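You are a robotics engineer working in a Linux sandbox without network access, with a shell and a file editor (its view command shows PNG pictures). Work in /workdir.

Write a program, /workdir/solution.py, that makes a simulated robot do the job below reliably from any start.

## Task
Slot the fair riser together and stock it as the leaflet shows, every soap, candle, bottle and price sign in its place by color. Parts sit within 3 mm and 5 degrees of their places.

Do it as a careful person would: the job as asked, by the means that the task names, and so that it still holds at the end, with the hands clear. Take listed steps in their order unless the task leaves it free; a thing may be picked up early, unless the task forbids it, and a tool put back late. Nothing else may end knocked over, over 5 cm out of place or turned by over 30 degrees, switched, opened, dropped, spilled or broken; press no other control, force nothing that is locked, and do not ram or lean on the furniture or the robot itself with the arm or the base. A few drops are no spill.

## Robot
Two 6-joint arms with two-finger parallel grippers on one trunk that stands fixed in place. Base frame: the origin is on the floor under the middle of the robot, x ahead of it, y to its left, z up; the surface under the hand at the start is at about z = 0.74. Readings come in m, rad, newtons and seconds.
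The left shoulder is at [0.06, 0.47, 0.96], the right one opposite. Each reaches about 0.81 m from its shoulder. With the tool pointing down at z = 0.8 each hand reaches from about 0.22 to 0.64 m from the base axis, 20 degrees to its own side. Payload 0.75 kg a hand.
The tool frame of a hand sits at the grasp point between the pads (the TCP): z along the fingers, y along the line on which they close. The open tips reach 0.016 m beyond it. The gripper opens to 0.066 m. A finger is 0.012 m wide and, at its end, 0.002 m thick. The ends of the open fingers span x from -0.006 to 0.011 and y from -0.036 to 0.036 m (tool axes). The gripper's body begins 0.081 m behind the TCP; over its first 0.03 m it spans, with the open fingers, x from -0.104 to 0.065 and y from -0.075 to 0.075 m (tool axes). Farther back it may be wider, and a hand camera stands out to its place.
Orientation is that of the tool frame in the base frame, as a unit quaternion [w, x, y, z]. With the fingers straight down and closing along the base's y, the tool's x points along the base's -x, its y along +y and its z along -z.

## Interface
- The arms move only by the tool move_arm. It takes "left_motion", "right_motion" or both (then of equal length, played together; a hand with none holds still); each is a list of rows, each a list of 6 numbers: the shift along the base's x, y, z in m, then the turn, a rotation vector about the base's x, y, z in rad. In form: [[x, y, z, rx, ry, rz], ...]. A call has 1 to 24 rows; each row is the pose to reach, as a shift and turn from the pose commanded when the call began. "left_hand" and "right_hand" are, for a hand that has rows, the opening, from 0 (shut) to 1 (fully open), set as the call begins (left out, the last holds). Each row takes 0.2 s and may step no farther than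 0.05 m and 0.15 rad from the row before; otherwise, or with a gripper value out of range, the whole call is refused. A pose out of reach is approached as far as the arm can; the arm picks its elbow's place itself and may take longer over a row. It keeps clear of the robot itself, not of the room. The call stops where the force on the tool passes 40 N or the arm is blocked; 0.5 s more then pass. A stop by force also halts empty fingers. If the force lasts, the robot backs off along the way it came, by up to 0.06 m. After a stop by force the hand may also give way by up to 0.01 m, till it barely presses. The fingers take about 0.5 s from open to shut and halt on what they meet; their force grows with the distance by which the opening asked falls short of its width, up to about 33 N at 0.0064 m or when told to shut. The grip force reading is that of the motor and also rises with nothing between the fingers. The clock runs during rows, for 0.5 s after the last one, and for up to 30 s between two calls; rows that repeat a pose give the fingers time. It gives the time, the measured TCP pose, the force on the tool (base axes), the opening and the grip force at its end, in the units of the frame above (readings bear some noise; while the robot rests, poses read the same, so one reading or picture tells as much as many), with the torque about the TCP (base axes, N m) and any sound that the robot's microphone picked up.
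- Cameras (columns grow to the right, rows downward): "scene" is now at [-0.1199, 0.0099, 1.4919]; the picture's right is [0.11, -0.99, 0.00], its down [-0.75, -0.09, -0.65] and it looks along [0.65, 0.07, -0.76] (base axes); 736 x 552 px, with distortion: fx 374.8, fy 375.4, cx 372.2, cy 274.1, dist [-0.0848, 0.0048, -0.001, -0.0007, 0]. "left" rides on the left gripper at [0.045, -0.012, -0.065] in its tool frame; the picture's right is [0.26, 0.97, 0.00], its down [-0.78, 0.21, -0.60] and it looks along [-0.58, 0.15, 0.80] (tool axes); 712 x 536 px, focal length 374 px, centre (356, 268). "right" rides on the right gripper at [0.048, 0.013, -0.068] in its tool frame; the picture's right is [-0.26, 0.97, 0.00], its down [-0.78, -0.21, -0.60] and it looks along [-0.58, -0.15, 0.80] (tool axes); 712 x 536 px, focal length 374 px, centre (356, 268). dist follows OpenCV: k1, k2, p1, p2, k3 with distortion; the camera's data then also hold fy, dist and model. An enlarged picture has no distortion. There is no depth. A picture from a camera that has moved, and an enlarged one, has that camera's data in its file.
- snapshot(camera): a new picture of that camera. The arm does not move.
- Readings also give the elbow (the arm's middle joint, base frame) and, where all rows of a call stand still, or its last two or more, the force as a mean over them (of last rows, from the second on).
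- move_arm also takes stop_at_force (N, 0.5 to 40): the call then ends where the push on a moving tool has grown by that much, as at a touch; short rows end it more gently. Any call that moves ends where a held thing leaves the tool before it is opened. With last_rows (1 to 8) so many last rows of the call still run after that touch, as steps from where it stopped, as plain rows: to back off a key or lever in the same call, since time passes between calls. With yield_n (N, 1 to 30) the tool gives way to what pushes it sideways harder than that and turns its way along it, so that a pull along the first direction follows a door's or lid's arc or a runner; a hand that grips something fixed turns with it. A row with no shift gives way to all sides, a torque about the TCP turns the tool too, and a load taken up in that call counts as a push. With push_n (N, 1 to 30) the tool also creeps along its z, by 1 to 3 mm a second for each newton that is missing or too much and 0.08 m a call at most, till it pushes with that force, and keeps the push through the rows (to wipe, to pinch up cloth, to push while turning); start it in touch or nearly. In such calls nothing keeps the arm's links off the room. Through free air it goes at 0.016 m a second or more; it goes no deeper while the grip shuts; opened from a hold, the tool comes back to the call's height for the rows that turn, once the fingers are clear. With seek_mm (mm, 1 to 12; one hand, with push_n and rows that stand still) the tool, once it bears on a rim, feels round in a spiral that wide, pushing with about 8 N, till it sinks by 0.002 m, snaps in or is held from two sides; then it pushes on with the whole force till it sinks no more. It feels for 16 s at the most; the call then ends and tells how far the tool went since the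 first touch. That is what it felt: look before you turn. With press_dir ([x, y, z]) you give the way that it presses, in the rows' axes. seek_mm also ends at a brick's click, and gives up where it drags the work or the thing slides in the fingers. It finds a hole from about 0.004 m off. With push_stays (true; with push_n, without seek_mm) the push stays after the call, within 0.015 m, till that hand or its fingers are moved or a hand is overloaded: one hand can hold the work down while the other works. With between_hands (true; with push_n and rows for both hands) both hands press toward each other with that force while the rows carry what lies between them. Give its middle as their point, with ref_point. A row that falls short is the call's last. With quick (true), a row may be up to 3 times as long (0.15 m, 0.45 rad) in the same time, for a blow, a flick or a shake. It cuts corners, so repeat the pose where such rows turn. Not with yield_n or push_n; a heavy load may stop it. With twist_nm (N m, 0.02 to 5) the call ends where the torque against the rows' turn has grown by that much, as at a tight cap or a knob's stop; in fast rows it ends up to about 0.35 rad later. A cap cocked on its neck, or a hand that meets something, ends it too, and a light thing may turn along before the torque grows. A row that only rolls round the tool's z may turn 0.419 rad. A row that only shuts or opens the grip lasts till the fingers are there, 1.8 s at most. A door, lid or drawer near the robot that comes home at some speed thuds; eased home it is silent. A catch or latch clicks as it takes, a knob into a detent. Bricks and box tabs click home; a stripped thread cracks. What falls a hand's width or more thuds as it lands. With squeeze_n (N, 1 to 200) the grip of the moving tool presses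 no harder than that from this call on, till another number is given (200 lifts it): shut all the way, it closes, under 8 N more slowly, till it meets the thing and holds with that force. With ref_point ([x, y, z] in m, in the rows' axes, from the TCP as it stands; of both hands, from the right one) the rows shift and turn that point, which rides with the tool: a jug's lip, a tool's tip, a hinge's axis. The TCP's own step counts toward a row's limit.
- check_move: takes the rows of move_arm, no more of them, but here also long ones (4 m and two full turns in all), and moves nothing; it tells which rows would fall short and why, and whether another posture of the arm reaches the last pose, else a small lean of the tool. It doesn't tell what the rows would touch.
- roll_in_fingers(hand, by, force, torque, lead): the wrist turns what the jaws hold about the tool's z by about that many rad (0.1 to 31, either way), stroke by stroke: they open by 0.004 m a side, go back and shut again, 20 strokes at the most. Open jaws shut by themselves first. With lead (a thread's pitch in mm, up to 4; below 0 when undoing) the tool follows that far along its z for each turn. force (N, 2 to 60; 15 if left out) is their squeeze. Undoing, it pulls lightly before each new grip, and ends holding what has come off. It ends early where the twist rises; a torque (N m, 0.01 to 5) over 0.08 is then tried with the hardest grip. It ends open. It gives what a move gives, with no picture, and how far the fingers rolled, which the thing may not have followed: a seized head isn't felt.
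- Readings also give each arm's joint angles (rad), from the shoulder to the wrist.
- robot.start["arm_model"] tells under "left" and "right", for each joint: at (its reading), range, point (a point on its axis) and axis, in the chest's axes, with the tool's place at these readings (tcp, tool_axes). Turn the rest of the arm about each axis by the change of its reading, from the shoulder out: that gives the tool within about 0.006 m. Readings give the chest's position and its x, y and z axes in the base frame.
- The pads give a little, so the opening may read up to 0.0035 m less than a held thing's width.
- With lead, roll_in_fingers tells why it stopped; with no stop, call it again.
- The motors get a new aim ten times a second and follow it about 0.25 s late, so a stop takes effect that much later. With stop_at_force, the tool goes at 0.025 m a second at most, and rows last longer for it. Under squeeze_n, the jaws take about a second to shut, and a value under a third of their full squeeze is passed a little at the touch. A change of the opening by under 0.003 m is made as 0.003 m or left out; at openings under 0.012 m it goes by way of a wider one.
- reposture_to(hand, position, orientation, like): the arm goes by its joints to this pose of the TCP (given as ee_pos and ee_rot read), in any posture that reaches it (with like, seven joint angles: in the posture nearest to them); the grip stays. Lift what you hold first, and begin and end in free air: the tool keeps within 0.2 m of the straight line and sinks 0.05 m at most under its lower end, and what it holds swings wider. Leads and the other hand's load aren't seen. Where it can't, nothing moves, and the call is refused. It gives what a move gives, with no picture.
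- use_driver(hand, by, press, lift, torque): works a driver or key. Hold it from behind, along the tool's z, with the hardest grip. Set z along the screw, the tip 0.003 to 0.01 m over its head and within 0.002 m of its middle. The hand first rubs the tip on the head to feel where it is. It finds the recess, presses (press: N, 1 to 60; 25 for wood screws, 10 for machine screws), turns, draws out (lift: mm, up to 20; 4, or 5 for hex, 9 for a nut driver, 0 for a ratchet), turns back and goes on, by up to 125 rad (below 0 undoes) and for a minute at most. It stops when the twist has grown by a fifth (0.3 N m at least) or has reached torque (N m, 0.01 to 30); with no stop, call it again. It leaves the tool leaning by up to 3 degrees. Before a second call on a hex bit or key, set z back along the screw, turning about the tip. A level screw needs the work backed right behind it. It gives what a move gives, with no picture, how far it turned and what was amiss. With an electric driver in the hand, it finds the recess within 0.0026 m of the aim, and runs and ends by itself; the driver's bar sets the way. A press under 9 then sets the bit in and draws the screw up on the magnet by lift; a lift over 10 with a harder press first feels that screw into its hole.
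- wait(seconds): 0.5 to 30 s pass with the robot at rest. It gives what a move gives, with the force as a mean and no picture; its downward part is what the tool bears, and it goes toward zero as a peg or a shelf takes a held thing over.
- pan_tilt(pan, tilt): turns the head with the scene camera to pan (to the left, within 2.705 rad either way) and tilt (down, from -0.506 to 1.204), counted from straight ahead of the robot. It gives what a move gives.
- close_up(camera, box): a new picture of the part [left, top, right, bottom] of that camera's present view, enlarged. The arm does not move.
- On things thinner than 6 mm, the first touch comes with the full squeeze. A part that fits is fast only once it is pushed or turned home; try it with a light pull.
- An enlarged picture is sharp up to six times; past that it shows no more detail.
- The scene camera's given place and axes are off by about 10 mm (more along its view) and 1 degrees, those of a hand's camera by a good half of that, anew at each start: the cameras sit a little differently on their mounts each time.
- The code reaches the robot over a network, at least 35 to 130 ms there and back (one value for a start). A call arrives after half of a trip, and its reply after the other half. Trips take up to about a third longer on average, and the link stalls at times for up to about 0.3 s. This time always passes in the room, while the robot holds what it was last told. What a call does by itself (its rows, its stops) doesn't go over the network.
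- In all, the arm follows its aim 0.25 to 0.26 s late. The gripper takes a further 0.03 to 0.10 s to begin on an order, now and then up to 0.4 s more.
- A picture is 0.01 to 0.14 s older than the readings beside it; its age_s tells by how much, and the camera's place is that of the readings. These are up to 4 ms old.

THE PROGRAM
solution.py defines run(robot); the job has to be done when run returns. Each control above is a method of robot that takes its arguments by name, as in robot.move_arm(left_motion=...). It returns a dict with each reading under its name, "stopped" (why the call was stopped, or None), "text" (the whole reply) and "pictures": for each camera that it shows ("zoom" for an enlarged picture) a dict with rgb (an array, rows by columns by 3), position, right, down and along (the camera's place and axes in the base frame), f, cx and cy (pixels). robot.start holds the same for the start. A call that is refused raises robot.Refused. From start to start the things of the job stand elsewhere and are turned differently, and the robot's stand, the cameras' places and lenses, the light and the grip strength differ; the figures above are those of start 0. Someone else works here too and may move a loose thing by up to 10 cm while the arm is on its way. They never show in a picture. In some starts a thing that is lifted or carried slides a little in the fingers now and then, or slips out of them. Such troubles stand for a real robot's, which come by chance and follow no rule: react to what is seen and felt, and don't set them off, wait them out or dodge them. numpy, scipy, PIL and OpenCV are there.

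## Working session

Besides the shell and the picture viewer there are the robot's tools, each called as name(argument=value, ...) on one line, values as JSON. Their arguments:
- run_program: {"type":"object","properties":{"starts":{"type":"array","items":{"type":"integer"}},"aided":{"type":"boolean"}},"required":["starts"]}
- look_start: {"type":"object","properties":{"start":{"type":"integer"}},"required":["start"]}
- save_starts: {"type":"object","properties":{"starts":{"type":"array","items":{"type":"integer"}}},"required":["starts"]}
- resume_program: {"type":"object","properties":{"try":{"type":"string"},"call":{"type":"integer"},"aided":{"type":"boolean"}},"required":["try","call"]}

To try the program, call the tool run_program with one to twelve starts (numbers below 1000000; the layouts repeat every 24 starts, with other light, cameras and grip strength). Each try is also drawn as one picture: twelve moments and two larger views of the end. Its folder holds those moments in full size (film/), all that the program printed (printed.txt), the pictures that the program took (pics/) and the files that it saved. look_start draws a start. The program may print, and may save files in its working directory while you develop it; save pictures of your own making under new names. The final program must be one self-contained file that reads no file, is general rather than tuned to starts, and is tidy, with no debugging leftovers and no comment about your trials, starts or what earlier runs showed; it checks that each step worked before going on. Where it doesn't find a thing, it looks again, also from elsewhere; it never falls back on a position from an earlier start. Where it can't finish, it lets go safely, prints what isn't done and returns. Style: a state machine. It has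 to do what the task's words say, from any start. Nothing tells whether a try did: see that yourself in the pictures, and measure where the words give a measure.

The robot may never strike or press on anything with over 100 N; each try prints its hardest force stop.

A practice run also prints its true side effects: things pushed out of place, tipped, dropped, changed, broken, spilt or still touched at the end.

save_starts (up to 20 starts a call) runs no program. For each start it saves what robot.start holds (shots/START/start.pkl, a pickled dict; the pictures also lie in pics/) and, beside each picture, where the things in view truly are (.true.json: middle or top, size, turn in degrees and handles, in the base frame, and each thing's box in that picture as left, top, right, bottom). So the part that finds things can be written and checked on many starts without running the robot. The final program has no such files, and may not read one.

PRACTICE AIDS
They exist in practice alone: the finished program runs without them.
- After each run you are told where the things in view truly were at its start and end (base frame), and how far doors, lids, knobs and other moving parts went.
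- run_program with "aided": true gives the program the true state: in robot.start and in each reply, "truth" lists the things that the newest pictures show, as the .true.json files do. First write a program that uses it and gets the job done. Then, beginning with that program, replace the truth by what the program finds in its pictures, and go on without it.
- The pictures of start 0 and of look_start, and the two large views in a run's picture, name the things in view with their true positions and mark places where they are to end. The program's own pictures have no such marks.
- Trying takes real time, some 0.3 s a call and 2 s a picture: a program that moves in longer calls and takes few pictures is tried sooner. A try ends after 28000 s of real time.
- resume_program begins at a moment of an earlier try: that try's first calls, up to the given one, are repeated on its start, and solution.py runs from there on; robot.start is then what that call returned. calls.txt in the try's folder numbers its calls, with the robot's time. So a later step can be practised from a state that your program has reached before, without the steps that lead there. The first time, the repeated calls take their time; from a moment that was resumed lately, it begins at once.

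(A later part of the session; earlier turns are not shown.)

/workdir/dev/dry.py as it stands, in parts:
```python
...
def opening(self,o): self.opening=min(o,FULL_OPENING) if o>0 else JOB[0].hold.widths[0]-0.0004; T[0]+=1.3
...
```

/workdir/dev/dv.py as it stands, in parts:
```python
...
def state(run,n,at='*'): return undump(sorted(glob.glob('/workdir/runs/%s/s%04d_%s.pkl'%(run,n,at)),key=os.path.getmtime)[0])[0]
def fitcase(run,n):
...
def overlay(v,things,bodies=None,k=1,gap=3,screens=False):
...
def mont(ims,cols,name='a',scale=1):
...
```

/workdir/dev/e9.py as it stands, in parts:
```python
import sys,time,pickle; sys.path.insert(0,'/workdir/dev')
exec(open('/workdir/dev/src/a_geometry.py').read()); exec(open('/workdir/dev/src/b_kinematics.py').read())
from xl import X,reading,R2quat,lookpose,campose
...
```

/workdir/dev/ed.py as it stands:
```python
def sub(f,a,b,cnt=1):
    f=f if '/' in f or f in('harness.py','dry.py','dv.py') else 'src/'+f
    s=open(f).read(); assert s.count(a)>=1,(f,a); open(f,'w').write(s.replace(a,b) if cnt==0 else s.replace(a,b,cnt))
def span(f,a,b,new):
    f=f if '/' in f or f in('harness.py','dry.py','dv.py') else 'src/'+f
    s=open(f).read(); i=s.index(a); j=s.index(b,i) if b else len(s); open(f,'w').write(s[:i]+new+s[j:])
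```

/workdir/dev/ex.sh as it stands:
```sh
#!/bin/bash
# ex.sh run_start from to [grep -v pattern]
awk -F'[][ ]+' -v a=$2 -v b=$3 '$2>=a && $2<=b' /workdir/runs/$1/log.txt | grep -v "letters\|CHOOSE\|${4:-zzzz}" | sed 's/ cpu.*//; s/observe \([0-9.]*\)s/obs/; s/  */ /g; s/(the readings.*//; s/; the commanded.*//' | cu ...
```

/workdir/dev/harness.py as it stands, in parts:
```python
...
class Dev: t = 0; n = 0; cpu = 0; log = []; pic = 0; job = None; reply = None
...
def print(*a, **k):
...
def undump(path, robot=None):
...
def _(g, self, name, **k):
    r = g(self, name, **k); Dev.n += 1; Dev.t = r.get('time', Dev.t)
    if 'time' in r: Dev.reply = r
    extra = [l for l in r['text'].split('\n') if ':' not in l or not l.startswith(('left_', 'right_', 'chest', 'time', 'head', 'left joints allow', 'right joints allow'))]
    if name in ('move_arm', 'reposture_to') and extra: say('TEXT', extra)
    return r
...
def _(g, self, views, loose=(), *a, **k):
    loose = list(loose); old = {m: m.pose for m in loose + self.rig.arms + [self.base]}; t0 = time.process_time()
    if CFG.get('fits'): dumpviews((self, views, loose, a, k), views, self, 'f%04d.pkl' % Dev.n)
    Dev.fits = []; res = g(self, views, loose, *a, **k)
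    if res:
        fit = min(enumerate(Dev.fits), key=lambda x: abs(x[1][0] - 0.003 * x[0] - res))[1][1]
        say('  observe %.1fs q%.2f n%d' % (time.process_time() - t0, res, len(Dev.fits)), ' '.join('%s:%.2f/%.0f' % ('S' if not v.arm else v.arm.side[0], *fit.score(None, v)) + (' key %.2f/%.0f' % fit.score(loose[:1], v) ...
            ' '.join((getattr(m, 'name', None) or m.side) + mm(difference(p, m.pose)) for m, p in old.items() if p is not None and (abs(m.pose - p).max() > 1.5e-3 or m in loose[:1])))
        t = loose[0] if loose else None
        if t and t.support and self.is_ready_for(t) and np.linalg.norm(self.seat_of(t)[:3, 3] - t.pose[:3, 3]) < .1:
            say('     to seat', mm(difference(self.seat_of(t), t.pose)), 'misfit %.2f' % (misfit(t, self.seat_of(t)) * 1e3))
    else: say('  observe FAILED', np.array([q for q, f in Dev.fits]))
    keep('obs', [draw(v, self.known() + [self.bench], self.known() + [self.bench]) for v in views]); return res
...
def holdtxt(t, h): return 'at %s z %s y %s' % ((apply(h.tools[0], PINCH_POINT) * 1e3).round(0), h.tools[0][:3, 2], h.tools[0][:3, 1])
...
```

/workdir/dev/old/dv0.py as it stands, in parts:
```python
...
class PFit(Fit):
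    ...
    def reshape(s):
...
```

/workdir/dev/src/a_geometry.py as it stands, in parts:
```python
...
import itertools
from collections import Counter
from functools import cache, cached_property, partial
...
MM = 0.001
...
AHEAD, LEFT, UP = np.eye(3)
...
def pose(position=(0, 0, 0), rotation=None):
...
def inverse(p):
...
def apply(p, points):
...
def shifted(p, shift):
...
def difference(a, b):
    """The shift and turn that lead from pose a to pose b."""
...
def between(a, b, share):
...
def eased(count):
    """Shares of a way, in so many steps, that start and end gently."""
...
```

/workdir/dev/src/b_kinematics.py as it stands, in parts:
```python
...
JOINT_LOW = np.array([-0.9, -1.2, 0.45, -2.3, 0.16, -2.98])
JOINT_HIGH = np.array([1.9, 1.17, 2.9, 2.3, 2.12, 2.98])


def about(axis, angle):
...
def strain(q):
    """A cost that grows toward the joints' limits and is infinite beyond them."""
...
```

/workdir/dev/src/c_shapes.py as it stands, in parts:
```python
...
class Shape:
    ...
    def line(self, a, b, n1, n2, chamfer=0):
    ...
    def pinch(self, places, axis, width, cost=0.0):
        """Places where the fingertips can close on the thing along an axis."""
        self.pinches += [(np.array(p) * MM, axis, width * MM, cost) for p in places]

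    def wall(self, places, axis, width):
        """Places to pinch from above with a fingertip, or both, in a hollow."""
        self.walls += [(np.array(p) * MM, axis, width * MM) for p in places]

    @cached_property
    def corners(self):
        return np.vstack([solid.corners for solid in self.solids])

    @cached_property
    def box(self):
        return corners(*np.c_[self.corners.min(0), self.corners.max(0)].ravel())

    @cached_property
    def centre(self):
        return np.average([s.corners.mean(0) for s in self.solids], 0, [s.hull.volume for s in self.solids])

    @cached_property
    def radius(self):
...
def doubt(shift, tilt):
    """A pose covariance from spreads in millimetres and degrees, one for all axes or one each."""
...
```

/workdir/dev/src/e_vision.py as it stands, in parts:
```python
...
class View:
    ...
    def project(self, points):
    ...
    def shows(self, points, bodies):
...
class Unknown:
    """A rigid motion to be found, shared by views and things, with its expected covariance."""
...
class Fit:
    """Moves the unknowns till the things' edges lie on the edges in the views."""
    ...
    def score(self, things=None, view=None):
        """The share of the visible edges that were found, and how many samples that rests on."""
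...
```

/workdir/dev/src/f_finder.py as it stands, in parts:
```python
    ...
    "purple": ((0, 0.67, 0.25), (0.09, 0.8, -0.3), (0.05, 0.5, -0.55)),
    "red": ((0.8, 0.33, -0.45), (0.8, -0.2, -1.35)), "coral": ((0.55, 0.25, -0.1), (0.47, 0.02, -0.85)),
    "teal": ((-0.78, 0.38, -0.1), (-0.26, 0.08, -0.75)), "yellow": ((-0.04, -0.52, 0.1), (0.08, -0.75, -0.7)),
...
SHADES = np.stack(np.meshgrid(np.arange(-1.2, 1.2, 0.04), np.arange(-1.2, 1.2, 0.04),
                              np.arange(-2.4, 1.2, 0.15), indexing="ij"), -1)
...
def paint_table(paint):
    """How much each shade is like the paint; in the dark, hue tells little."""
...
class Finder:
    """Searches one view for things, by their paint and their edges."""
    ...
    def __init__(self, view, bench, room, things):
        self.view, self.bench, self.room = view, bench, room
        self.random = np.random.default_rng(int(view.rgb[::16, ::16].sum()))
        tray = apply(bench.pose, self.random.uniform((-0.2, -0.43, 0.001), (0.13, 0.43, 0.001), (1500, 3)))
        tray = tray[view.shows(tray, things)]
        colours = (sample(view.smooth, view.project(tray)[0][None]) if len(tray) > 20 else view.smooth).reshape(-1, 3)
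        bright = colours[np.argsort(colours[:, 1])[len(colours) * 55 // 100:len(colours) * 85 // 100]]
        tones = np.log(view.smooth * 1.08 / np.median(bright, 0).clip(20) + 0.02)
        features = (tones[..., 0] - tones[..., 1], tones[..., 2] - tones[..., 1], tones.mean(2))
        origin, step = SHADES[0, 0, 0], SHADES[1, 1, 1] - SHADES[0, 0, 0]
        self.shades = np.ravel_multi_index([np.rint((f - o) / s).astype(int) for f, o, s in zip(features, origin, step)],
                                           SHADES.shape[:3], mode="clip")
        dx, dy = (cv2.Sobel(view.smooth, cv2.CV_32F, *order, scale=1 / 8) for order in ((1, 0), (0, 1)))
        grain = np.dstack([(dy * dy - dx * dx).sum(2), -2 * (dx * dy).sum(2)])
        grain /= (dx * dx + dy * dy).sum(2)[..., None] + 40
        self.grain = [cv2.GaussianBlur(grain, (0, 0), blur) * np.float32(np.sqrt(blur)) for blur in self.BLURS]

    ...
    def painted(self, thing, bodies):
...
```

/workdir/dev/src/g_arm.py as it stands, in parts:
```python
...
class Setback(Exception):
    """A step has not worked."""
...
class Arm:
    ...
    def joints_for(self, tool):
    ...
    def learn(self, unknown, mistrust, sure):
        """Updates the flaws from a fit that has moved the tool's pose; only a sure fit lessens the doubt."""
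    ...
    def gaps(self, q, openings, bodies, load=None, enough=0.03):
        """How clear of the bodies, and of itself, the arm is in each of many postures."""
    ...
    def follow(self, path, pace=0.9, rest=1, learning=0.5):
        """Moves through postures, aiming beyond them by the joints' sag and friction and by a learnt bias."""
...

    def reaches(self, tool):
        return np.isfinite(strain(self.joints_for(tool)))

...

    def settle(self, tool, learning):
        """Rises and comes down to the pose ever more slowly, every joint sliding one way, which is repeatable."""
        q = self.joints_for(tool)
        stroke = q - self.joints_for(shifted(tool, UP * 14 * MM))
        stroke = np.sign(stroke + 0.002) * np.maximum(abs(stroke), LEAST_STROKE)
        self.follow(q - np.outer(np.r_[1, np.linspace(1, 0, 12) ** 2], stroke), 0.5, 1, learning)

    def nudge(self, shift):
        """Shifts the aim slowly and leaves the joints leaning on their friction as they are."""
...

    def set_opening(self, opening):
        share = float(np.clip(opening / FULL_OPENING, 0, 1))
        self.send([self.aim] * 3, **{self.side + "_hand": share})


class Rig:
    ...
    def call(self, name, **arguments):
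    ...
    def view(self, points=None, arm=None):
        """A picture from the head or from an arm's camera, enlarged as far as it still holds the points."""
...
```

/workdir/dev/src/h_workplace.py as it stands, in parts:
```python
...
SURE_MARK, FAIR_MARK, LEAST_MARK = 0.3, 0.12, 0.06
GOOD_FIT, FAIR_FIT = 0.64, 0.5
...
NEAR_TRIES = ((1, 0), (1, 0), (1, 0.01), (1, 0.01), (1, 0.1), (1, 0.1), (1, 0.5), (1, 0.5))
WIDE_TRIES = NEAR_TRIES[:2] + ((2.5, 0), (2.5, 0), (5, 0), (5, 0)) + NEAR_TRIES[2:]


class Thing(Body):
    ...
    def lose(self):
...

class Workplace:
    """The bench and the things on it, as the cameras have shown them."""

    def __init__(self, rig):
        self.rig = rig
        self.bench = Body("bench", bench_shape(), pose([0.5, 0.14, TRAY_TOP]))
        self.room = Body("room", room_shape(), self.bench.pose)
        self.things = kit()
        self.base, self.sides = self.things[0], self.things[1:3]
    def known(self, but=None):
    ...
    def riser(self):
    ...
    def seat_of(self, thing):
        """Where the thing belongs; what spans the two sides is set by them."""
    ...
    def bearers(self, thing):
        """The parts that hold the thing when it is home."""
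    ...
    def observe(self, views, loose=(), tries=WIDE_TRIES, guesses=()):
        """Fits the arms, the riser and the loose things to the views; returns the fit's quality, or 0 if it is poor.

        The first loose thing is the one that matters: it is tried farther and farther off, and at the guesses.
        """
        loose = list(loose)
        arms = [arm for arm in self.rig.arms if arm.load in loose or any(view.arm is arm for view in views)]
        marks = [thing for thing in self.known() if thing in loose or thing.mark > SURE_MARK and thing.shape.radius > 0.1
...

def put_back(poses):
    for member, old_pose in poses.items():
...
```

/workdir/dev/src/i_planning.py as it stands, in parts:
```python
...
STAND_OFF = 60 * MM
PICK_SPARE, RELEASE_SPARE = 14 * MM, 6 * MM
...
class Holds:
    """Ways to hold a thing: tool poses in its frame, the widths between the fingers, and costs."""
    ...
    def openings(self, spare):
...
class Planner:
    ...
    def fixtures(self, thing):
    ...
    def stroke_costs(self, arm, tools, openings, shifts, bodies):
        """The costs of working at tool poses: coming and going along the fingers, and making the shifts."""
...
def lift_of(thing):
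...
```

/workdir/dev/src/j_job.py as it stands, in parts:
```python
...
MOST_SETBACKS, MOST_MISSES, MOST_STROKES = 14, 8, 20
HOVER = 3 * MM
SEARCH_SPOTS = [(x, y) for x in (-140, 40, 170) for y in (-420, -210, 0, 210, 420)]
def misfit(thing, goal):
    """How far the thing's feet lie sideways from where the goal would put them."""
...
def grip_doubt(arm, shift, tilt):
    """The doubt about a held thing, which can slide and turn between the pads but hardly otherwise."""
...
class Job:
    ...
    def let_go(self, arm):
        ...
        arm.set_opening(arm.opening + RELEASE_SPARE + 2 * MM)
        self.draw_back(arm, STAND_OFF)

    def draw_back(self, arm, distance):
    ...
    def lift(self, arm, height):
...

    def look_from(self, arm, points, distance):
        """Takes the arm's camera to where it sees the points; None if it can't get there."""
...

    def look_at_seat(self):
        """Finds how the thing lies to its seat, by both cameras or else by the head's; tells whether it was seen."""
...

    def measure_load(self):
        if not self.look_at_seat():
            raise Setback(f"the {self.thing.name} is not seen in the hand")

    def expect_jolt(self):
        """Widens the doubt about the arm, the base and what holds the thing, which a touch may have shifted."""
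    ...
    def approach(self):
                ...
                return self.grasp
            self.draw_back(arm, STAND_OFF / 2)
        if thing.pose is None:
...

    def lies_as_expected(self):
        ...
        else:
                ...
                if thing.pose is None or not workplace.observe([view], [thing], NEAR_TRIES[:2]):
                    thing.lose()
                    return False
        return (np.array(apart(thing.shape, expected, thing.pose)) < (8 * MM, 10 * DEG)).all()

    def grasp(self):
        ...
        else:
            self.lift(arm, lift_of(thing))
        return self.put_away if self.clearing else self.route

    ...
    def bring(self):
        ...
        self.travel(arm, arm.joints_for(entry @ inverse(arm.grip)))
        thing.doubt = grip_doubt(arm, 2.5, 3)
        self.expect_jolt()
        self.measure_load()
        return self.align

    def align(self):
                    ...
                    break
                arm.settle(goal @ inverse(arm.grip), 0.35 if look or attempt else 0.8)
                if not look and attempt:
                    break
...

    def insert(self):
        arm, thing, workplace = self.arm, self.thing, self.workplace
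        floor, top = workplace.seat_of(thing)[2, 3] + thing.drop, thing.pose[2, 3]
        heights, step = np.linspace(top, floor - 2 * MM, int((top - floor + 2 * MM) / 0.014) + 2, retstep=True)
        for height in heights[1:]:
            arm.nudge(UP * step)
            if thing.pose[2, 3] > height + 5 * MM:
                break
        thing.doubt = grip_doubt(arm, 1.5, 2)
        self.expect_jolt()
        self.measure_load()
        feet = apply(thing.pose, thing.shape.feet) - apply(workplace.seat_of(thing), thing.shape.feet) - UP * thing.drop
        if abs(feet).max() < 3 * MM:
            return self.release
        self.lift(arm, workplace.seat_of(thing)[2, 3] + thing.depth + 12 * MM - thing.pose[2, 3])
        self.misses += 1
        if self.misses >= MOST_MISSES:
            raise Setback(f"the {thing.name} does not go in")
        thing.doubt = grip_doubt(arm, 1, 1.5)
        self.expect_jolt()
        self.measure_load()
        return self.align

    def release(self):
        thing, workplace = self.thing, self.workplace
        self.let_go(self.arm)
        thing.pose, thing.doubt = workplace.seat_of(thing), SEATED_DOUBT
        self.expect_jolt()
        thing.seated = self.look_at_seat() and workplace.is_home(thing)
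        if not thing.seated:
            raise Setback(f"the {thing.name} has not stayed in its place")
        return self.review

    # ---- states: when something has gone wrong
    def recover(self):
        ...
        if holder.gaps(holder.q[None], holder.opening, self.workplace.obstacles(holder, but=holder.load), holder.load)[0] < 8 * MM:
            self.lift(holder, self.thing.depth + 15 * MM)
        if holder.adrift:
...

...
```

```bash
cd /workdir/dev; cp -r src src_031; cat > e1.py <<'EOF'
from ed import *
# limits
sub('b_kinematics.py','''JOINT_HIGH = np.array([1.9, 1.17, 2.9, 2.3, 2.12, 2.98])
''','''JOINT_HIGH = np.array([1.9, 1.17, 2.9, 2.3, 2.12, 2.98])
JOINT_RESERVE = np.array([0.3, 0.04, 0.2, 0.3, 0.06, 0.06])
''')
span('g_arm.py','    def reaches(self, tool):','    def settle(','''    def line_to(self, tool, step=15 * MM):
        """The postures along a straight line, which may use the joints' reserve; None if they are beyond it."""
        count = int(1.6 * np.linalg.norm(difference(self.pose, tool) * np.repeat([1, 0.1], 3)) / step) + 3
        path = self.joints_for(np.array([between(self.pose, tool, share) for share in eased(count)]))
        low, high = np.minimum(JOINT_LOW - JOINT_RESERVE, self.q - 0.01), np.maximum(JOINT_HIGH + JOINT_RESERVE, self.q + 0.01)
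        return path if ((low < path) & (path < high)).all() else None

    def glide(self, tool, step=15 * MM, rest=1, learning=0.5):
        """Moves the tool along a straight line."""
        path = self.line_to(tool, step)
        if path is None:
            raise Setback(f"the {self.side} arm can't reach")
        self.follow(path, rest=rest, learning=learning)

    def retreat(self, shift):
        """Shifts the tool as far that way as the arm reaches."""
        for share in (1, 0.7, 0.4):
            path = self.line_to(shifted(self.pose, shift * share))
            if path is not None:
                return self.follow(path, rest=0, learning=0)

    def draw_back(self, distance):
        self.retreat(-distance * self.pose[:3, 2])

''')
sub('g_arm.py','''    def set_opening(''','''    def feel_round(self):
        """Presses down lightly and feels round for an opening."""
        before = self.q
        reply = self.rig.call("move_arm", push_n=6, seek_mm=3, press_dir=[0, 0, -1], **{self.side + "_motion": [[0] * 6] * 3})
        self.aim, self.lean, self.adrift = self.q if reply["stopped"] else self.aim + self.q - before, np.zeros(6), True

    def set_opening(''')
span('j_job.py','        self.draw_back(arm, STAND_OFF)\n','    def look_from(','''        arm.draw_back(STAND_OFF)

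''')
sub('j_job.py','self.draw_back(arm, STAND_OFF / 2)','arm.draw_back(STAND_OFF / 2)')
sub('j_job.py','self.lift(arm, lift_of(thing))','arm.retreat(UP * lift_of(thing))')
sub('j_job.py','self.lift(holder, self.thing.depth + 15 * MM)','holder.retreat(UP * (self.thing.depth + 15 * MM))')
# symmetry
sub('h_workplace.py','''class Workplace:''','''def turned_like(shape, a, b):
    """Of the poses in which the shape fills the same room as at `b`, the one that is nearest to `a`."""
    options = b @ shape.symmetries
    return options[(options[:, :3, :3] * a[:3, :3]).sum((1, 2)).argmax()]


class Workplace:''')
sub('j_job.py','''                    thing.lose()
                    return False
''','''                    thing.lose()
                    return False
                thing.pose = turned_like(thing.shape, expected, thing.pose)
''')
# insert
sub('j_job.py','''                arm.settle(goal @ inverse(arm.grip), 0.35 if look or attempt else 0.8)
''','''                first = not look and not attempt
                arm.settle(shifted(goal, UP * 4 * MM * first) @ inverse(arm.grip), 0.8 if first else 0.35)
''')
span('j_job.py','    def insert(self):','    def release(self):','''    def insert(self):
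        """Lowers the thing into its seat, and goes on for as long as it sinks."""
        arm, thing, workplace = self.arm, self.thing, self.workplace
        floor, top = workplace.seat_of(thing)[2, 3] + thing.drop, thing.pose[2, 3]
        heights, step = np.linspace(top, floor - 2 * MM, int((top - floor + 2 * MM) / 0.014) + 2, retstep=True)
        for height in heights[1:]:
            arm.nudge(UP * step)
            if thing.pose[2, 3] > height + 5 * MM:
                break
        aside, above = self.measure_feet()
        if aside > HOME:
            return self.withdraw
        if above < HOME:
            return self.release
        if above < thing.depth - thing.drop - 4 * MM:
            return self.insert if thing.pose[2, 3] < top - 4 * MM else self.withdraw
        return self.feel if self.misses and workplace.bearers(thing) is not workplace.sides else self.withdraw

    def feel(self):
        """The thing stands on the rim of its seat: feels round for the opening."""
        self.arm.feel_round()
        return self.release if max(self.measure_feet()) < HOME else self.withdraw

    def withdraw(self):
        arm, thing = self.arm, self.thing
        arm.retreat(UP * (self.workplace.seat_of(thing)[2, 3] + thing.depth + 12 * MM - thing.pose[2, 3]))
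        self.misses += 1
        if self.misses >= MOST_MISSES:
            raise Setback(f"the {thing.name} does not go in")
        self.measure_load(1, 1.5)
        return self.align

''')
sub('j_job.py','HOVER = 3 * MM','HOVER, HOME = 3 * MM, 3 * MM')
sub('j_job.py','''    def measure_load(self):
        if not self.look_at_seat():
            raise Setback(f"the {self.thing.name} is not seen in the hand")
''','''    def find_load(self):
        if not self.look_at_seat():
            raise Setback(f"the {self.thing.name} is not seen in the hand")

    def measure_load(self, shift, tilt):
        """Finds the held thing after a move in which it may have slid and turned by so much."""
        self.thing.doubt = grip_doubt(self.arm, shift, tilt)
        self.expect_jolt()
        self.find_load()

    def measure_feet(self):
        """How far the held thing's feet are beside and above the place where it is to be let go."""
        self.measure_load(1.5, 2)
        thing, seat = self.thing, self.workplace.seat_of(self.thing)
        heights = (apply(thing.pose, thing.shape.feet) - apply(seat, thing.shape.feet))[:, 2]
        return misfit(thing, seat), heights.max() - thing.drop
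''')
sub('j_job.py','''        thing.doubt = grip_doubt(arm, 2.5, 3)
        self.expect_jolt()
        self.measure_load()
        return self.align''','''        self.measure_load(2.5, 3)
        return self.align''')
sub('j_job.py','''/ 10
                self.measure_load()''','''/ 10
                self.find_load()''')
# observe
span('h_workplace.py','        """Fits the arms, the riser and the loose things','def put_back','''        """Fits the arms, the riser and the loose things to the views; returns 0 if the fit is poor.

        The first loose thing is the one that matters: it is tried farther and farther off, and at the guesses,
        its paint tells which try is best, and the share of its edges that were found is returned.
        """
        loose, key = list(loose), list(loose)[:1]
        arms = [arm for arm in self.rig.arms if arm.load in loose or any(view.arm is arm for view in views)]
        marks = [thing for thing in self.known() if thing in loose or thing.mark > SURE_MARK and thing.shape.radius > 0.1
                 and all(thing is not arm.load for arm in self.rig.arms)]
        finders = [(Finder(view, self.bench, self.room, self.known()), thing) for view in views for thing in key]
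        before, best = {member: member.pose for member in self.known() + self.rig.arms + views}, Outcome()
        for count, (guess, (scale, mistrust)) in enumerate([(None, each) for each in tries] + [(each, (3, 0)) for each in guesses]):
            if guess is not None:
                loose[0].pose = guess
            of_arms = [arm.unknown(views, mistrust) for arm in arms]
            of_things = [Unknown(self.riser(), self.base.centre, self.base.doubt)] if self.base in marks else []
            of_things += [Unknown([thing], thing.centre, thing.doubt * (scale ** 2 if thing in loose else 1))
                          for thing in marks if thing is not self.base and (thing in loose or not thing.seated)]
            unknowns = of_arms + of_things + [Unknown([view], view.eye, doubt(1, 0.1)) for view in views if not view.arm]
            fit = Fit(views, marks + [self.bench], self.known() + [self.bench], unknowns, count)
            quality = fit.quality(key) - 0.003 * count
            rank = quality + sum(finder.painted(thing, self.known(but=thing)) for finder, thing in finders) / len(views) * 0.7
            if quality > (GOOD_FIT if mistrust else FAIR_FIT) and rank > best.rank:
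                best = Outcome(rank, quality, fit.score(key or None)[0], mistrust, of_arms, of_things,
                               {member: member.pose for member in before})
            put_back(before)
            if best.quality > GOOD_FIT:
                break
        put_back(best.poses or before)
        for arm, unknown in zip(arms, best.of_arms):
            arm.learn(unknown, best.mistrust, best.quality > (GOOD_FIT + FAIR_FIT) / 2)
        for unknown in best.of_things:
            unknown.members[0].doubt = unknown.covariance + doubt((0.2, 0.2, 0.05), (0.02, 0.02, 0.05))
        return best.found


''')
sub('h_workplace.py','''WIDE_TRIES = NEAR_TRIES[:2] + ((2.5, 0), (2.5, 0), (5, 0), (5, 0)) + NEAR_TRIES[2:]
''','''WIDE_TRIES = NEAR_TRIES[:2] + ((2.5, 0), (2.5, 0), (5, 0), (5, 0)) + NEAR_TRIES[2:]
Outcome = namedtuple("Outcome", "rank quality found mistrust of_arms of_things poses", defaults=(0, 0, 0, 0, (), (), None))
''')
sub('a_geometry.py','import Counter','import Counter, namedtuple')
sub('f_finder.py','''        dx, dy = (cv2.Sobel(view.smooth, cv2.CV_32F, *order, scale=1 / 8) for order in ((1, 0), (0, 1)))
''','''
    @cached_property
    def grain(self):
        """Which way the edges run at each pixel, as a doubled angle, for each blur."""
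        dx, dy = (cv2.Sobel(self.view.smooth, cv2.CV_32F, *order, scale=1 / 8) for order in ((1, 0), (0, 1)))
''')
sub('f_finder.py','        self.grain = [cv2','        return [cv2')
sub('harness.py',"'left joints allow', 'right joints allow'))]","'left joints allow', 'right joints allow'))]; extra = [l for l in extra if 'stops so far' not in l]")
sub('harness.py',"fit = min(enumerate(Dev.fits), key=lambda x: abs(x[1][0] - 0.003 * x[0] - res))[1][1]","q, fit = min(Dev.fits, key=lambda x: abs(x[1].score(loose[:1] or None)[0] - res))")
sub('harness.py',"(time.process_time() - t0, res, len(Dev.fits))","(time.process_time() - t0, q, len(Dev.fits))")
EOF
python e1.py; sed -n 1,30p src/a_geometry.py; grep -n "reaches\|self.lift\|measure_load" src/*.py dry.py; cat dry.py | head -120
```

```text
"""Slots the fair riser together and stocks it as the leaflet shows."""
import heapq
import itertools
from collections import Counter, namedtuple
from functools import cache, cached_property, partial

import cv2
import numpy as np
from scipy.sparse.csgraph import shortest_path
from scipy.spatial import ConvexHull
from scipy.spatial.distance import cdist
from scipy.spatial.transform import Rotation

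MM = 0.001
DEG = np.pi / 180
AHEAD, LEFT, UP = np.eye(3)


# ---------------------------------------------------------------- poses

def unit(v):
    v = np.asarray(v, float)
    return v / np.linalg.norm(v)


def turn(vector):
    return cv2.Rodrigues(np.asarray(vector, float).reshape(3, 1))[0]


def turn_vector(rotation):
src/g_arm.py:177:        """Shifts the tool as far that way as the arm reaches."""
src/j_job.py:96:    def measure_load(self, shift, tilt):
src/j_job.py:104:        self.measure_load(1.5, 2)
src/j_job.py:324:        self.measure_load(2.5, 3)
src/j_job.py:380:        self.measure_load(1, 1.5)
# the state machine on true layouts, without robot or pictures
from dv import *
from p4 import layout
import dv
G=dv.__dict__
rng=np.random.default_rng(1); LOG=[]; T=[0]
def sync(a):
    a.pose=a.tool_at(a.q)
    if a.load: a.load.move_to(a.pose@a.grip)
def follow(self,path,pace=0.9,rest=1,learning=0):
    q=self.q
    for g in path: T[0]+=0.2*self.rows_needed(q,g,pace); q=g
    T[0]+=0.7+0.2*rest; self.q=q+rng.normal(0,0.002,6); sync(self)
def nudge(self,s): self.q=self.joints_for(shifted(self.pose,s)); sync(self); T[0]+=1.3
def opening(self,o): self.opening=min(o,FULL_OPENING) if o>0 else JOB[0].hold.widths[0]-0.0004; T[0]+=1.3
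def jump(self,q): self.q=q; self.adrift=False; sync(self)
Arm.follow,Arm.nudge,Arm.set_opening,Arm.jump=follow,nudge,opening,jump
Rig.view=lambda *a,**k: 1
def observe(self,views,loose=(),*a,**k):
    for arm in self.rig.arms:
        if arm.load in loose: arm.load.pose=twist(np.r_[rng.normal(0,0.0003,3),rng.normal(0,0.003,3)],arm.pose[:3,3])@arm.load.pose; arm.hold(arm.load)
    return 1
Workplace.observe=observe; Workplace.panorama=lambda s:1; Workplace.seek=lambda *a,**k:None; Workplace.read_lettering=lambda *a:False; Job.lies_as_expected=lambda s:True
JOB=[None]
fp=Planner.find_path
def find_path(self,arm,goal):
    t0=time.time(); p=fp(self,arm,goal); q=np.vstack([np.linspace(a,b,20) for a,b in zip([arm.q,*p],p)])
    g=arm.gaps(q,arm.opening,self.workplace.obstacles(arm,but=arm.load),arm.load); ends=min(g[0],g[-1])
    if time.time()-t0>3 or g.min()<min(ends-0.003,0.008): LOG.append('{path %.0fs gap %.0f/%.0f}'%(time.time()-t0,g.min()*1e3,ends*1e3))
    return p
Planner.find_path=find_path
def enter(self,state):
    n=state.__name__
    B0=self.workplace.base.pose; r=state()
    if n=='plan' and (not LOG or self.thing is not LAST[0]): LOG.append('\n  '*V+'| '+''.join(x[:2] for x in self.thing.name.split())); LAST[0]=self.thing
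    if n=='tow':
        LOG.append('t')
        if r==self.tow:
            h=self.hold.tools[0]; p0=apply(B0@h,PINCH_POINT); p1=apply(self.arm.pose,PINCH_POINT); u=unit((p0-B0[:3,3])*(1,1,0)); L=0.148+TRUE_AXLE; B=B0
            for k in range(20):
                u=B[:3,:3]@unit(apply(h,PINCH_POINT)*(1,1,0)); d=(p1-p0)*(1,1,0)/20*0.85; B=twist(np.r_[d,0,0,np.cross(u,d)[2]/L],apply(B@h,PINCH_POINT))@B
            self.thing.pose=B
        if V: LOG.append(str(flattened(inverse(self.workplace.bench.pose)@self.thing.pose).round()))
    if n=='grasp': LOG.append(self.arm.side[0].upper())
    if n in('set_down','put_away','recover','report'): LOG.append(n)
    if n=='bring': LOG.append('%.0f'%self.planner.seat_costs(self.arm,self.thing,Holds([inverse(self.arm.grip)],[self.arm.width],[0])).min())
    return r if sum(self.setbacks.values())<15 and not (V and n=='choose' and self.due is not self.workplace.base) else None
Job.enter=enter; LAST=[None]; V=int(os.environ.get('V',0)); TRUE_AXLE=float(os.environ.get('AX',0.14))
G['print']=lambda *a: LOG.append('<<'+' '.join(a)+'>>')
if sys.argv[0].endswith('dry.py'):
  for st in [int(a) for a in sys.argv[1:]] or range(24):
    job=JOB[0]=layout(st); LOG.clear(); T[0]=0; t0=time.time(); job.workplace.base.seated=job.workplace.is_home(job.workplace.base)
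    for t in job.workplace.things:
        t.mark=1
        if t.pose is None: t.pose=job.workplace.seat_of(t); t.pose[2,3]=3; t.seated=True
    job.run(job.review); sys.stdout.write('%d sim %.0f cpu %.0f '%(st,T[0],time.time()-t0)+' '.join(LOG)+'\n'); sys.stdout.flush()
```

```bash
cd /workdir/dev; grep -n "rail" ../runs/031_start41/log.txt | grep -n "observe\|PRINT" | cut -c1-200 | tail -20; cat t11.py
```

```text
17:459:[ 349   615]   observe 2.2s q0.60 n12 S:0.77/525 key 0.59/81 r:0.70/191 key 0.66/27 rail(6.7 -4.4 -15.4 |3.5 13.7 3.0) right(-0.2 0.6 0.5 |0.0 -0.1 0.1)
19:472:[ 356   634] PRINT insert: the rail is not seen in the hand
22:476:[ 359   639]   observe 0.9s q0.66 n5 S:0.84/478 key 0.54/8 r:0.81/245 key 0.88/36 rail(3.5 -11.7 18.8 |-0.3 -11.1 -0.7)
25:481:[ 362   642]   observe 2.4s q0.54 n12 S:0.78/437 key 0.50/47 r:0.77/158 key 0.86/33 rail(7.8 -10.0 15.5 |-1.4 -12.5 -0.8)
27:490:[ 366   652] PRINT align: the rail is not seen in the hand
30:494:[ 369   656]   observe 5.2s q0.56 n34 S:0.79/429 key 0.48/32 r:0.80/125 key 0.80/30 rail(-0.1 3.4 2.5 |1.0 -0.9 0.9)
34:502:[ 374   675] PRINT approach: the rail is not seen in the other hand
37:508:[ 379   689] PRINT inspect: the rail is not seen in the hand
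40:513:[ 382   696] PRINT inspect: the rail is not seen in the hand
43:518:[ 385   702] PRINT inspect: the rail is not seen in the hand
46:523:[ 388   710] PRINT inspect: the rail is not seen in the hand
49:528:[ 391   716] PRINT inspect: the rail is not seen in the hand
52:533:[ 394   724] PRINT inspect: the rail is not seen in the hand
55:538:[ 397   731] PRINT inspect: the rail is not seen in the hand
58:541:[ 399   731]   observe 4.6s q0.56 n34 S:0.77/394 key 0.66/41 r:0.78/98 key 0.36/10 rail(30.5 0.2 3.2 |-0.6 -4.9 7.9) right(0.3 0.4 2.5 |0.2 0.0 0.1)
62:548:[ 403   745] PRINT approach: the rail is not seen in the other hand
65:554:[ 407   758] PRINT inspect: the rail is not seen in the hand
68:559:[ 410   764] PRINT inspect: the rail is not seen in the hand
71:564:[ 413   771] PRINT inspect: the rail is not seen in the hand
79:580:[ 422   789] PRINT Not done: rail, blue bottle, white bottle, orange bottle, yellow candle, red candle, teal candle, pink soap, green soap, purple soap, blue sign, yellow sign, pink sign
# find_bench on all first panoramas, with fresh camera errors
from dv import *
from p4 import layout
def panos():
    out={}
    for f in sorted(glob.glob('/workdir/runs/0*_start*/k000[5-9].pkl')):
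        r=f.split('/')[-2]; out.setdefault(int(r.split('start')[1]),{}).setdefault(r,f)
    return {st:list(d.values())[-1] for st,d in sorted(out.items())}
def loadk(f):
    w,views,things,k=undump(f); v=views[0]; v.rgb=cv2.imdecode(v.rgb,1); return w,v,things,k
def cases():
    for st,f in panos().items():
        w,v,_,_=loadk(f); yield st,w,v
    for st in (17,19):
        v=pano(st)[0]; yield st,layout(st).workplace,v
if sys.argv[0].endswith('t11.py'):
  rng=np.random.default_rng(int(sys.argv[1]))
  for st,w,v in cases():
    B=layout(st).workplace.bench.pose; P=v.pose; rgb=v.rgb; out=[]; t0=time.time()
    for i in range(int(sys.argv[2])):
        v.pose=twist(np.r_[rng.normal(0,0.006,3),rng.normal(0,0.6*DEG,3)],P[:3,3])@P
        v.rgb=(rgb+rng.normal(0,1,rgb.shape)*(rgb>0)).clip(0,255).astype(np.uint8)
        try: w.find_bench(v)
        except Setback: out.append('FAIL'); continue
        e=Fit([v],[w.bench],[w.bench,w.room],[Unknown([v],v.eye,doubt(.01,.001))]).score()[0]
        out.append('%.2f/%.0f'%(e,(difference(B,w.bench.pose)[1]-(v.eye-P[:3,3])[1])*1e3))
    print(st,'%.0fs'%((time.time()-t0)/(i+1)),*out,flush=True)
```

```bash
cd /workdir/dev; python t13.py 031_start41:349 031_start41:356 031_start41:362; W=190 bash ex.sh 031_start41 330 358 "move\|settle"
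```

```text
031_start41:349 rail 0.63
  q0.33 key 0.31/87 0.37/31 rest 0.80/443 0.71/166 paint 0.03/0.7 0.00/0.2 (0.3 0.8 0.4 |-0.0 -0.2 -0.6)
  q0.31 key 0.28/88 0.43/31 rest 0.80/443 0.71/164 paint 0.03/0.7 0.00/0.2 (0.3 0.6 0.3 |0.1 -0.1 -0.7)
  q0.35 key 0.29/85 0.51/31 rest 0.80/446 0.72/166 paint 0.02/0.7 0.01/0.2 (0.4 -0.3 0.4 |0.0 -1.1 -0.9)
  q0.37 key 0.32/83 0.51/32 rest 0.80/443 0.72/166 paint 0.03/0.7 0.01/0.2 (1.0 1.0 -0.9 |-0.3 -0.4 -1.0)
  q0.63 key 0.63/79 0.63/30 rest 0.81/444 0.71/164 paint 0.10/0.6 0.00/0.2 (6.4 -4.1 -14.9 |3.5 13.6 3.1)
  q0.63 key 0.63/78 0.65/28 rest 0.82/444 0.71/165 paint 0.09/0.7 0.00/0.2 (6.6 -2.4 -15.3 |3.4 13.8 3.0)
  q0.34 key 0.33/89 0.37/31 rest 0.80/444 0.74/163 paint 0.03/0.7 0.00/0.1 (0.5 1.2 0.5 |0.1 -0.1 -0.4)
  q0.34 key 0.32/87 0.41/30 rest 0.80/443 0.74/162 paint 0.03/0.7 0.00/0.1 (0.4 1.2 0.5 |-0.0 -0.1 -0.5)
  q0.36 key 0.34/88 0.42/30 rest 0.80/444 0.74/162 paint 0.03/0.7 0.00/0.1 (0.4 1.2 0.5 |0.0 -0.1 -0.5)
  q0.35 key 0.33/89 0.39/31 rest 0.80/444 0.74/159 paint 0.03/0.7 0.00/0.1 (0.2 1.3 0.7 |-0.4 0.1 -0.8)
  q0.39 key 0.36/87 0.45/33 rest 0.79/442 0.64/167 paint 0.02/0.7 0.00/0.2 (3.5 2.9 -2.6 |-0.3 -1.6 -0.4)
  q0.34 key 0.32/89 0.42/31 rest 0.80/444 0.74/158 paint 0.03/0.7 0.00/0.1 (0.3 1.3 0.9 |-0.4 0.1 -0.6)
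031_start41:356 rail 0.00
  q0.38 key 0.38/24 rest 0.84/573 paint 0.00/0.1 (-1.1 2.7 0.0 |0.6 0.2 1.8)
  q0.38 key 0.38/24 rest 0.83/571 paint 0.00/0.1 (-1.2 2.6 0.0 |0.6 0.2 1.7)
031_start41:362 rail 0.64
  q0.33 key 0.25/61 0.47/35 rest 0.81/373 0.70/229 paint 0.00/0.5 0.00/0.2 (0.7 -6.7 2.6 |-1.1 -1.3 -1.0)
  q0.33 key 0.25/60 0.47/36 rest 0.81/372 0.70/228 paint 0.00/0.5 0.00/0.2 (0.7 -6.6 2.6 |-1.1 -1.4 -1.0)
  q0.39 key 0.28/50 0.78/31 rest 0.81/390 0.72/114 paint 0.00/0.2 0.00/0.3 (3.1 -8.8 20.0 |-3.2 -8.8 -2.7)
  q0.34 key 0.22/50 0.51/39 rest 0.81/383 0.75/148 paint 0.00/0.2 0.00/0.4 (5.7 -7.3 10.1 |-5.1 -9.5 -5.1)
  q0.55 key 0.49/47 0.86/32 rest 0.80/394 0.76/127 paint 0.00/0.2 0.00/0.3 (7.6 -9.9 15.8 |-1.2 -12.7 -0.7)
  q0.53 key 0.46/48 0.87/32 rest 0.80/395 0.76/125 paint 0.00/0.2 0.00/0.3 (7.7 -9.9 15.7 |-1.1 -12.6 -0.6)
  q0.33 key 0.26/62 0.46/36 rest 0.81/373 0.70/228 paint 0.00/0.5 0.00/0.2 (0.7 -6.7 2.6 |-1.0 -1.3 -0.9)
  q0.34 key 0.27/60 0.47/35 rest 0.80/373 0.70/226 paint 0.00/0.5 0.00/0.2 (0.6 -6.9 2.7 |-0.9 -1.2 -0.8)
  q0.34 key 0.26/60 0.47/36 rest 0.81/371 0.71/222 paint 0.00/0.5 0.00/0.3 (0.9 -6.7 2.7 |-1.2 -1.2 -1.0)
  q0.31 key 0.20/58 0.48/36 rest 0.81/376 0.70/220 paint 0.00/0.4 0.00/0.2 (0.8 0.1 2.9 |0.1 -0.8 -0.0)
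  q0.44 key 0.47/79 0.44/29 rest 0.82/365 0.41/138 paint 0.00/0.6 0.00/0.2 (-16.9 -3.8 3.4 |-4.2 1.6 -2.4)
  q0.31 key 0.65/90 0.20/63 rest 0.85/385 0.28/112 paint 0.45/0.7 0.00/0.8 (-33.1 9.0 -4.2 |-1.8 -1.6 -0.9)
[ 330 574] nudge -11.6 (0.2 0.5 -10.2 |0.0 0.0 -0.1) F [0.8, 0.3, 3.5]
[ 331 576] nudge -11.6 (-0.6 -0.4 -12.8 |0.0 0.2 0.1) F [0.3, 0.2, 4.4]
[ 333 576] obs q0.67 n6 S:0.79/557 key 0.69/94 r:0.73/156 key 0.68/31 rail(6.3 -2.0 24.7 |-0.7 4.7 -0.3)
[ 333 576] to seat (6.0 -1.5 29.9 |-0.4 4.8 -0.2) misfit 6.45
[ 336 579] obs q0.60 n12 S:0.77/603 key 0.59/90 r:0.75/179 key 0.68/31 rail(4.5 4.7 -15.7 |0.7 -0.9 0.4)
[ 336 579] to seat (10.6 4.8 23.8 |0.4 3.7 0.2) misfit 11.03
[ 336 579] ALIGN rail right 
[ 340 589] obs q0.57 n12 S:0.62/580 key 0.55/92 r:0.72/208 key 0.72/33 rail(3.6 3.9 -8.4 |-1.4 4.9 -0.8) left side(-0.0 1.1 0.0 |-0.1 0.0 -0.0) right side(-0.2 0.9 0.1 |-0.1 0.0 -0.0)
[ 340 589] to seat (7.9 4.0 26.7 |-0.6 4.6 -1.1) misfit 10.46
[ 349 615] obs q0.60 n12 S:0.77/525 key 0.59/81 r:0.70/191 key 0.66/27 rail(6.7 -4.4 -15.4 |3.5 13.7 3.0) right(-0.2 0.6 0.5 |0.0 -0.1 0.1)
[ 349 615] to seat (6.7 -4.3 12.5 |3.4 13.6 3.0) misfit 12.87
[ 352 629] INSERT rail right 
[ 353 632] nudge -11.5 (-0.5 1.1 -11.8 |0.0 0.0 -0.1) F [0.8, 1.2, 3.6]
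[ 354 634] nudge -11.5 (-0.3 0.5 -12.1 |-0.0 -0.0 0.3) F [0.6, -0.9, 4.2]
[ 356 634] observe FAILED [0.36 0.36 0.38 0.32 0.47 0.47 0.36 0.35 0.36 0.36 0.4 0.39]
[ 356 634] observe FAILED [0.37 0.39]
[ 356 634] PRINT insert: the rail is not seen in the hand
[ 356 634] RECOVER rail right 
[ 357 639] INSPECT rail right 
```

```bash
cd /workdir/dev; python t13.py 031_start41:333; cat > t14.py <<'EOF'
# shades of the key thing after observe: python t14.py run:n ...
from dv import *
ims=[]
for a in sys.argv[1:]:
    run,n=a.split(':'); w,views,loose,aa,k=fitcase(run,int(n)); r=w.observe(views,loose,*aa,**k); t=loose[0]
    for v in views:
        fd=Finder(v,w.bench,w.room,w.known()); ims.append(overlay(v,[t],w.known(),gap=6))
        for paint,skin in t.shape.skin.items():
            p,nm=apply(t.pose,skin[:,0]),skin[:,1]@t.pose[:3,:3].T
            sh=(((v.eye-p)*nm).sum(1)>0)&v.shows(p+MM*nm,w.known(but=t))
            if sh.sum()>2:
                c,r_=np.rint(v.project(p[sh])[0]).astype(int).T; s=SHADES.reshape(-1,3)[fd.shades[r_,c]]
                print(a,t.name,paint,sh.sum(),np.percentile(s,(20,50,80),axis=0).round(2).tolist(),'%.2f'%paint_table(paint)[fd.shades[r_,c]].mean())
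mont(ims,2,scale=float(os.environ.get('S',0.8)))
EOF
python t14.py 031_start41:333
```

```text
031_start41:333 rail 0.72
  q0.58 key 0.79/89 0.49/28 rest 0.85/510 0.70/157 paint 0.22/0.8 0.40/0.1 (0.4 0.0 0.1 |-0.3 -0.4 -0.1)
  q0.58 key 0.79/89 0.50/28 rest 0.85/509 0.70/157 paint 0.22/0.8 0.40/0.1 (0.4 0.0 0.2 |-0.3 -0.4 -0.1)
  q0.58 key 0.79/89 0.49/28 rest 0.85/510 0.72/153 paint 0.22/0.8 0.40/0.1 (0.5 0.0 0.1 |-0.3 -0.4 -0.2)
  q0.58 key 0.79/89 0.49/28 rest 0.85/509 0.72/152 paint 0.22/0.8 0.40/0.1 (0.5 0.0 0.0 |-0.4 -0.4 -0.2)
  q0.52 key 0.69/95 0.40/31 rest 0.81/471 0.75/128 paint 0.00/0.7 0.04/0.1 (-0.3 4.2 34.7 |-2.5 3.4 -1.7)
  q0.52 key 0.65/95 0.41/30 rest 0.81/464 0.75/125 paint 0.00/0.7 0.08/0.1 (-0.5 -10.7 34.9 |-2.8 3.5 -1.9)
  q0.59 key 0.79/89 0.50/28 rest 0.85/509 0.70/155 paint 0.22/0.8 0.39/0.1 (0.4 0.0 0.2 |-0.3 -0.4 -0.1)
  q0.58 key 0.79/89 0.49/28 rest 0.85/510 0.72/151 paint 0.22/0.8 0.43/0.1 (0.4 0.0 0.1 |-0.3 -0.4 -0.1)
  q0.58 key 0.79/89 0.50/28 rest 0.85/510 0.72/150 paint 0.22/0.8 0.41/0.1 (0.4 0.0 0.1 |-0.3 -0.4 -0.1)
  q0.58 key 0.79/89 0.49/28 rest 0.85/510 0.72/151 paint 0.22/0.8 0.43/0.1 (0.4 -0.0 0.1 |-0.3 -0.4 -0.1)
  q0.58 key 0.79/89 0.49/28 rest 0.85/509 0.71/149 paint 0.22/0.8 0.41/0.1 (0.4 0.0 0.1 |-0.3 -0.4 -0.1)
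  q0.58 key 0.79/89 0.49/28 rest 0.85/510 0.72/151 paint 0.22/0.8 0.43/0.1 (0.4 0.0 0.1 |-0.3 -0.4 -0.2)
031_start41:333 rail coral 106 [[0.56, -0.2, -1.5], [0.68, -0.08, -1.2], [0.72, 0.16, -0.75]] 0.18
031_start41:333 rail coral 19 [[0.44, -0.02, -0.9], [0.48, 0.0, -0.6], [0.56, 0.14, -0.54]] 0.54
```

View /workdir/v/a.png

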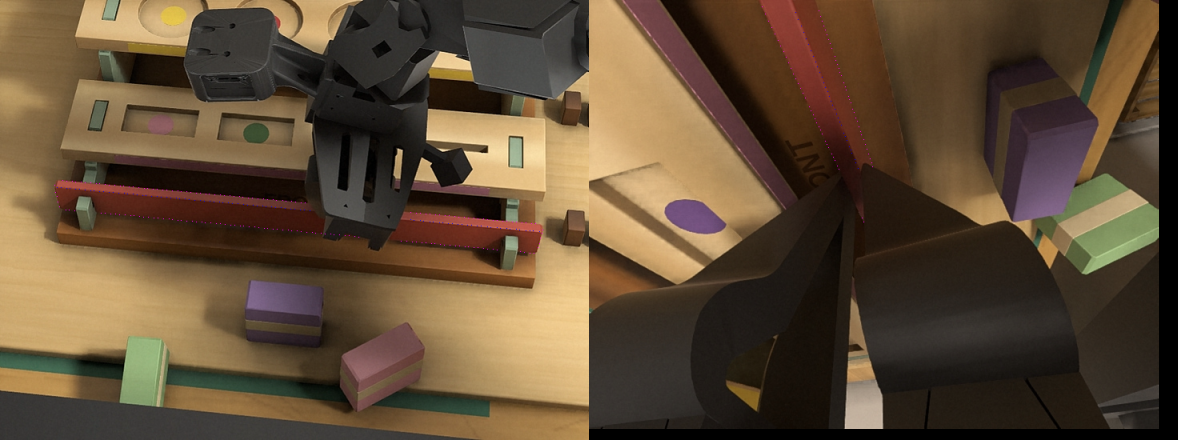

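```bash
cd /workdir/dev; python - <<'EOF'
from ed import *
sub('f_finder.py','"coral": ((0.55, 0.25, -0.1), (0.47, 0.02, -0.85)),','"coral": ((0.55, 0.25, -0.1), (0.47, 0.02, -0.85), (0.68, -0.08, -1.25)),')
EOF
cat > t15.py <<'EOF'
from dv import *
job=state('031_start45',142,'put_away'); arm,thing,pl,w=job.arm,job.thing,job.planner,job.workplace
held=Holds([inverse(arm.grip)],[arm.width],[0]); print(thing.name,arm.side,holdtxt(thing,held),arm.width)
j0=[f for f in sorted(glob.glob('/workdir/runs/031_start45/s*_grasp.pkl')) if int(f.split('/')[-1][1:5])<142][-1]; job0=undump(j0)[0]; P=job0.thing.pose; print(j0,holdtxt(job0.thing,job0.hold),P[:3,3],P[:3,2])
for up in (0,1,2,3,5):
    tools=shifted(P,UP*up*MM)@held.tools
    q=arm.joints_for(tools)
    print(up,strain(q),[(b.name,round(g*1e3,1)) for b in pl.fixtures(thing) if (g:=arm.gaps(q,held.openings(PICK_SPARE),[b],enough=0.012)[0])<0.011],pl.stroke_costs(arm,tools,held.openings(PICK_SPARE),[UP*0.03],pl.fixtures(thing)))
EOF
python t15.py; W=170 bash ex.sh 031_start45 108 150 "move\|settle"
```

```text
[ 109 171] obs q0.69 n1 S:0.80/230 key 0.68/55 r:0.76/276 key 0.70/129 right side(0.6 -0.0 0.5 |0.1 -0.8 0.2) right(-0.1 0.3 0.5 |0.1 -0.0 -0.0)
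[ 109 171] to seat (0.7 -0.1 0.5 |0.1 -0.8 0.2) misfit 0.74
[ 109 171] REVIEW right side right 
[ 114 179] obs q0.75 n1 S:0.86/1138 
[ 114 179] PLAN soap shelf right 
[ 114 179] pick ('left', 'cost 2.9', 'at [ 0. 0. 10.] z [ 0. 0. -1.] y [0. 1. 0.]') 0.0s
[ 114 179] APPROACH soap shelf left at [ 0. 0. 10.] z [ 0. 0. -1.] y [0. 1. 0.]
[ 117 184] obs q0.92 n1 l:0.93/574 key 0.94/253 soap shelf(-0.0 0.2 -0.2 |0.0 -0.0 0.0) left(0.4 -0.1 0.1 |-0.0 -0.0 0.1)
[ 120 188] obs q0.91 n1 l:0.93/540 key 0.94/295 soap shelf(0.0 0.1 -0.1 |0.0 0.0 -0.0) left(-0.0 -0.1 0.1 |-0.0 -0.1 -0.0)
[ 120 188] GRASP soap shelf left 
[ 123 194] ROUTE soap shelf left 
[ 123 194] BRING soap shelf left 
[ 127 201] obs q0.70 n1 S:0.84/834 key 0.86/319 l:0.83/453 key 0.89/319 soap shelf(1.5 -1.0 0.6 |-0.2 0.4 0.3) right side(0.2 -0.1 0.3 |-0.1 0.1 -0.0) left(1.5 -0.6 0.4 |
[ 127 201] to seat (-12.5 -1.3 36.5 |-0.2 0.5 0.4) misfit 13.36
[ 127 201] ALIGN soap shelf left 
[ 131 209] obs q0.69 n1 S:0.85/795 key 0.89/324 l:0.83/442 key 0.89/319 soap shelf(-0.1 0.2 -0.2 |-0.0 0.1 0.0)
[ 131 209] to seat (-0.9 -0.0 12.2 |0.2 0.2 0.3) misfit 1.65
[ 134 213] obs q0.55 n12 S:0.77/798 key 0.90/319 l:0.78/459 key 0.89/320 soap shelf(0.2 -0.2 0.2 |-0.1 -0.1 0.0) right side(-0.7 0.2 -0.0 |0.0 -0.0 -0.1)
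[ 134 213] to seat (0.5 -0.8 15.7 |-0.3 0.0 0.4) misfit 1.34
[ 135 219] INSERT soap shelf left 
[ 136 221] nudge -8.6 (-0.0 -1.2 -7.0 |-0.2 0.1 0.2) F [1.5, -0.8, 4.4]
[ 137 223] nudge -8.6 (0.2 -1.6 -1.5 |-0.2 -0.1 0.0) F [0.7, -0.6, 16.3]
[ 139 223] obs q0.68 n1 S:0.79/766 key 0.88/321 l:0.83/447 key 0.88/326 soap shelf(-0.1 -0.3 0.2 |-2.2 0.1 -0.2) left side(0.1 -0.3 -0.0 |1.3 0.0 0.1) right side(0.7 0.2 
[ 139 223] to seat (-0.4 -3.6 6.8 |-2.6 -0.1 -0.0) misfit 3.77
[ 142 225] obs q0.60 n12 S:0.81/822 key 0.89/322 l:0.79/470 key 0.88/326 soap shelf(-0.3 -0.1 0.6 |-0.1 0.1 -0.1) left side(-0.5 0.2 -0.1 |-1.0 -0.0 -0.1) right side(-0.2
[ 142 225] to seat (-1.3 -3.3 22.1 |-2.4 0.3 -0.3) misfit 3.41
[ 142 225] ALIGN soap shelf left 
[ 142 225] PUT_AWAY soap shelf left 
[ 142 225] SET_DOWN soap shelf left 
[ 146 241] nudge -11.2 (-0.0 0.2 -9.5 |0.1 -0.1 0.2) F [-7.2, -1.8, 7.3]
[ 148 244] REVIEW soap shelf left Traceback (most recent call last):
  File "/workdir/dev/t15.py", line 3, in <module>
    held=Holds([inverse(arm.grip)],[arm.width],[0]); print(thing.name,arm.side,holdtxt(thing,held),arm.width)
                                                                               ^^^^^^^
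NameError: name 'holdtxt' is not defined
```

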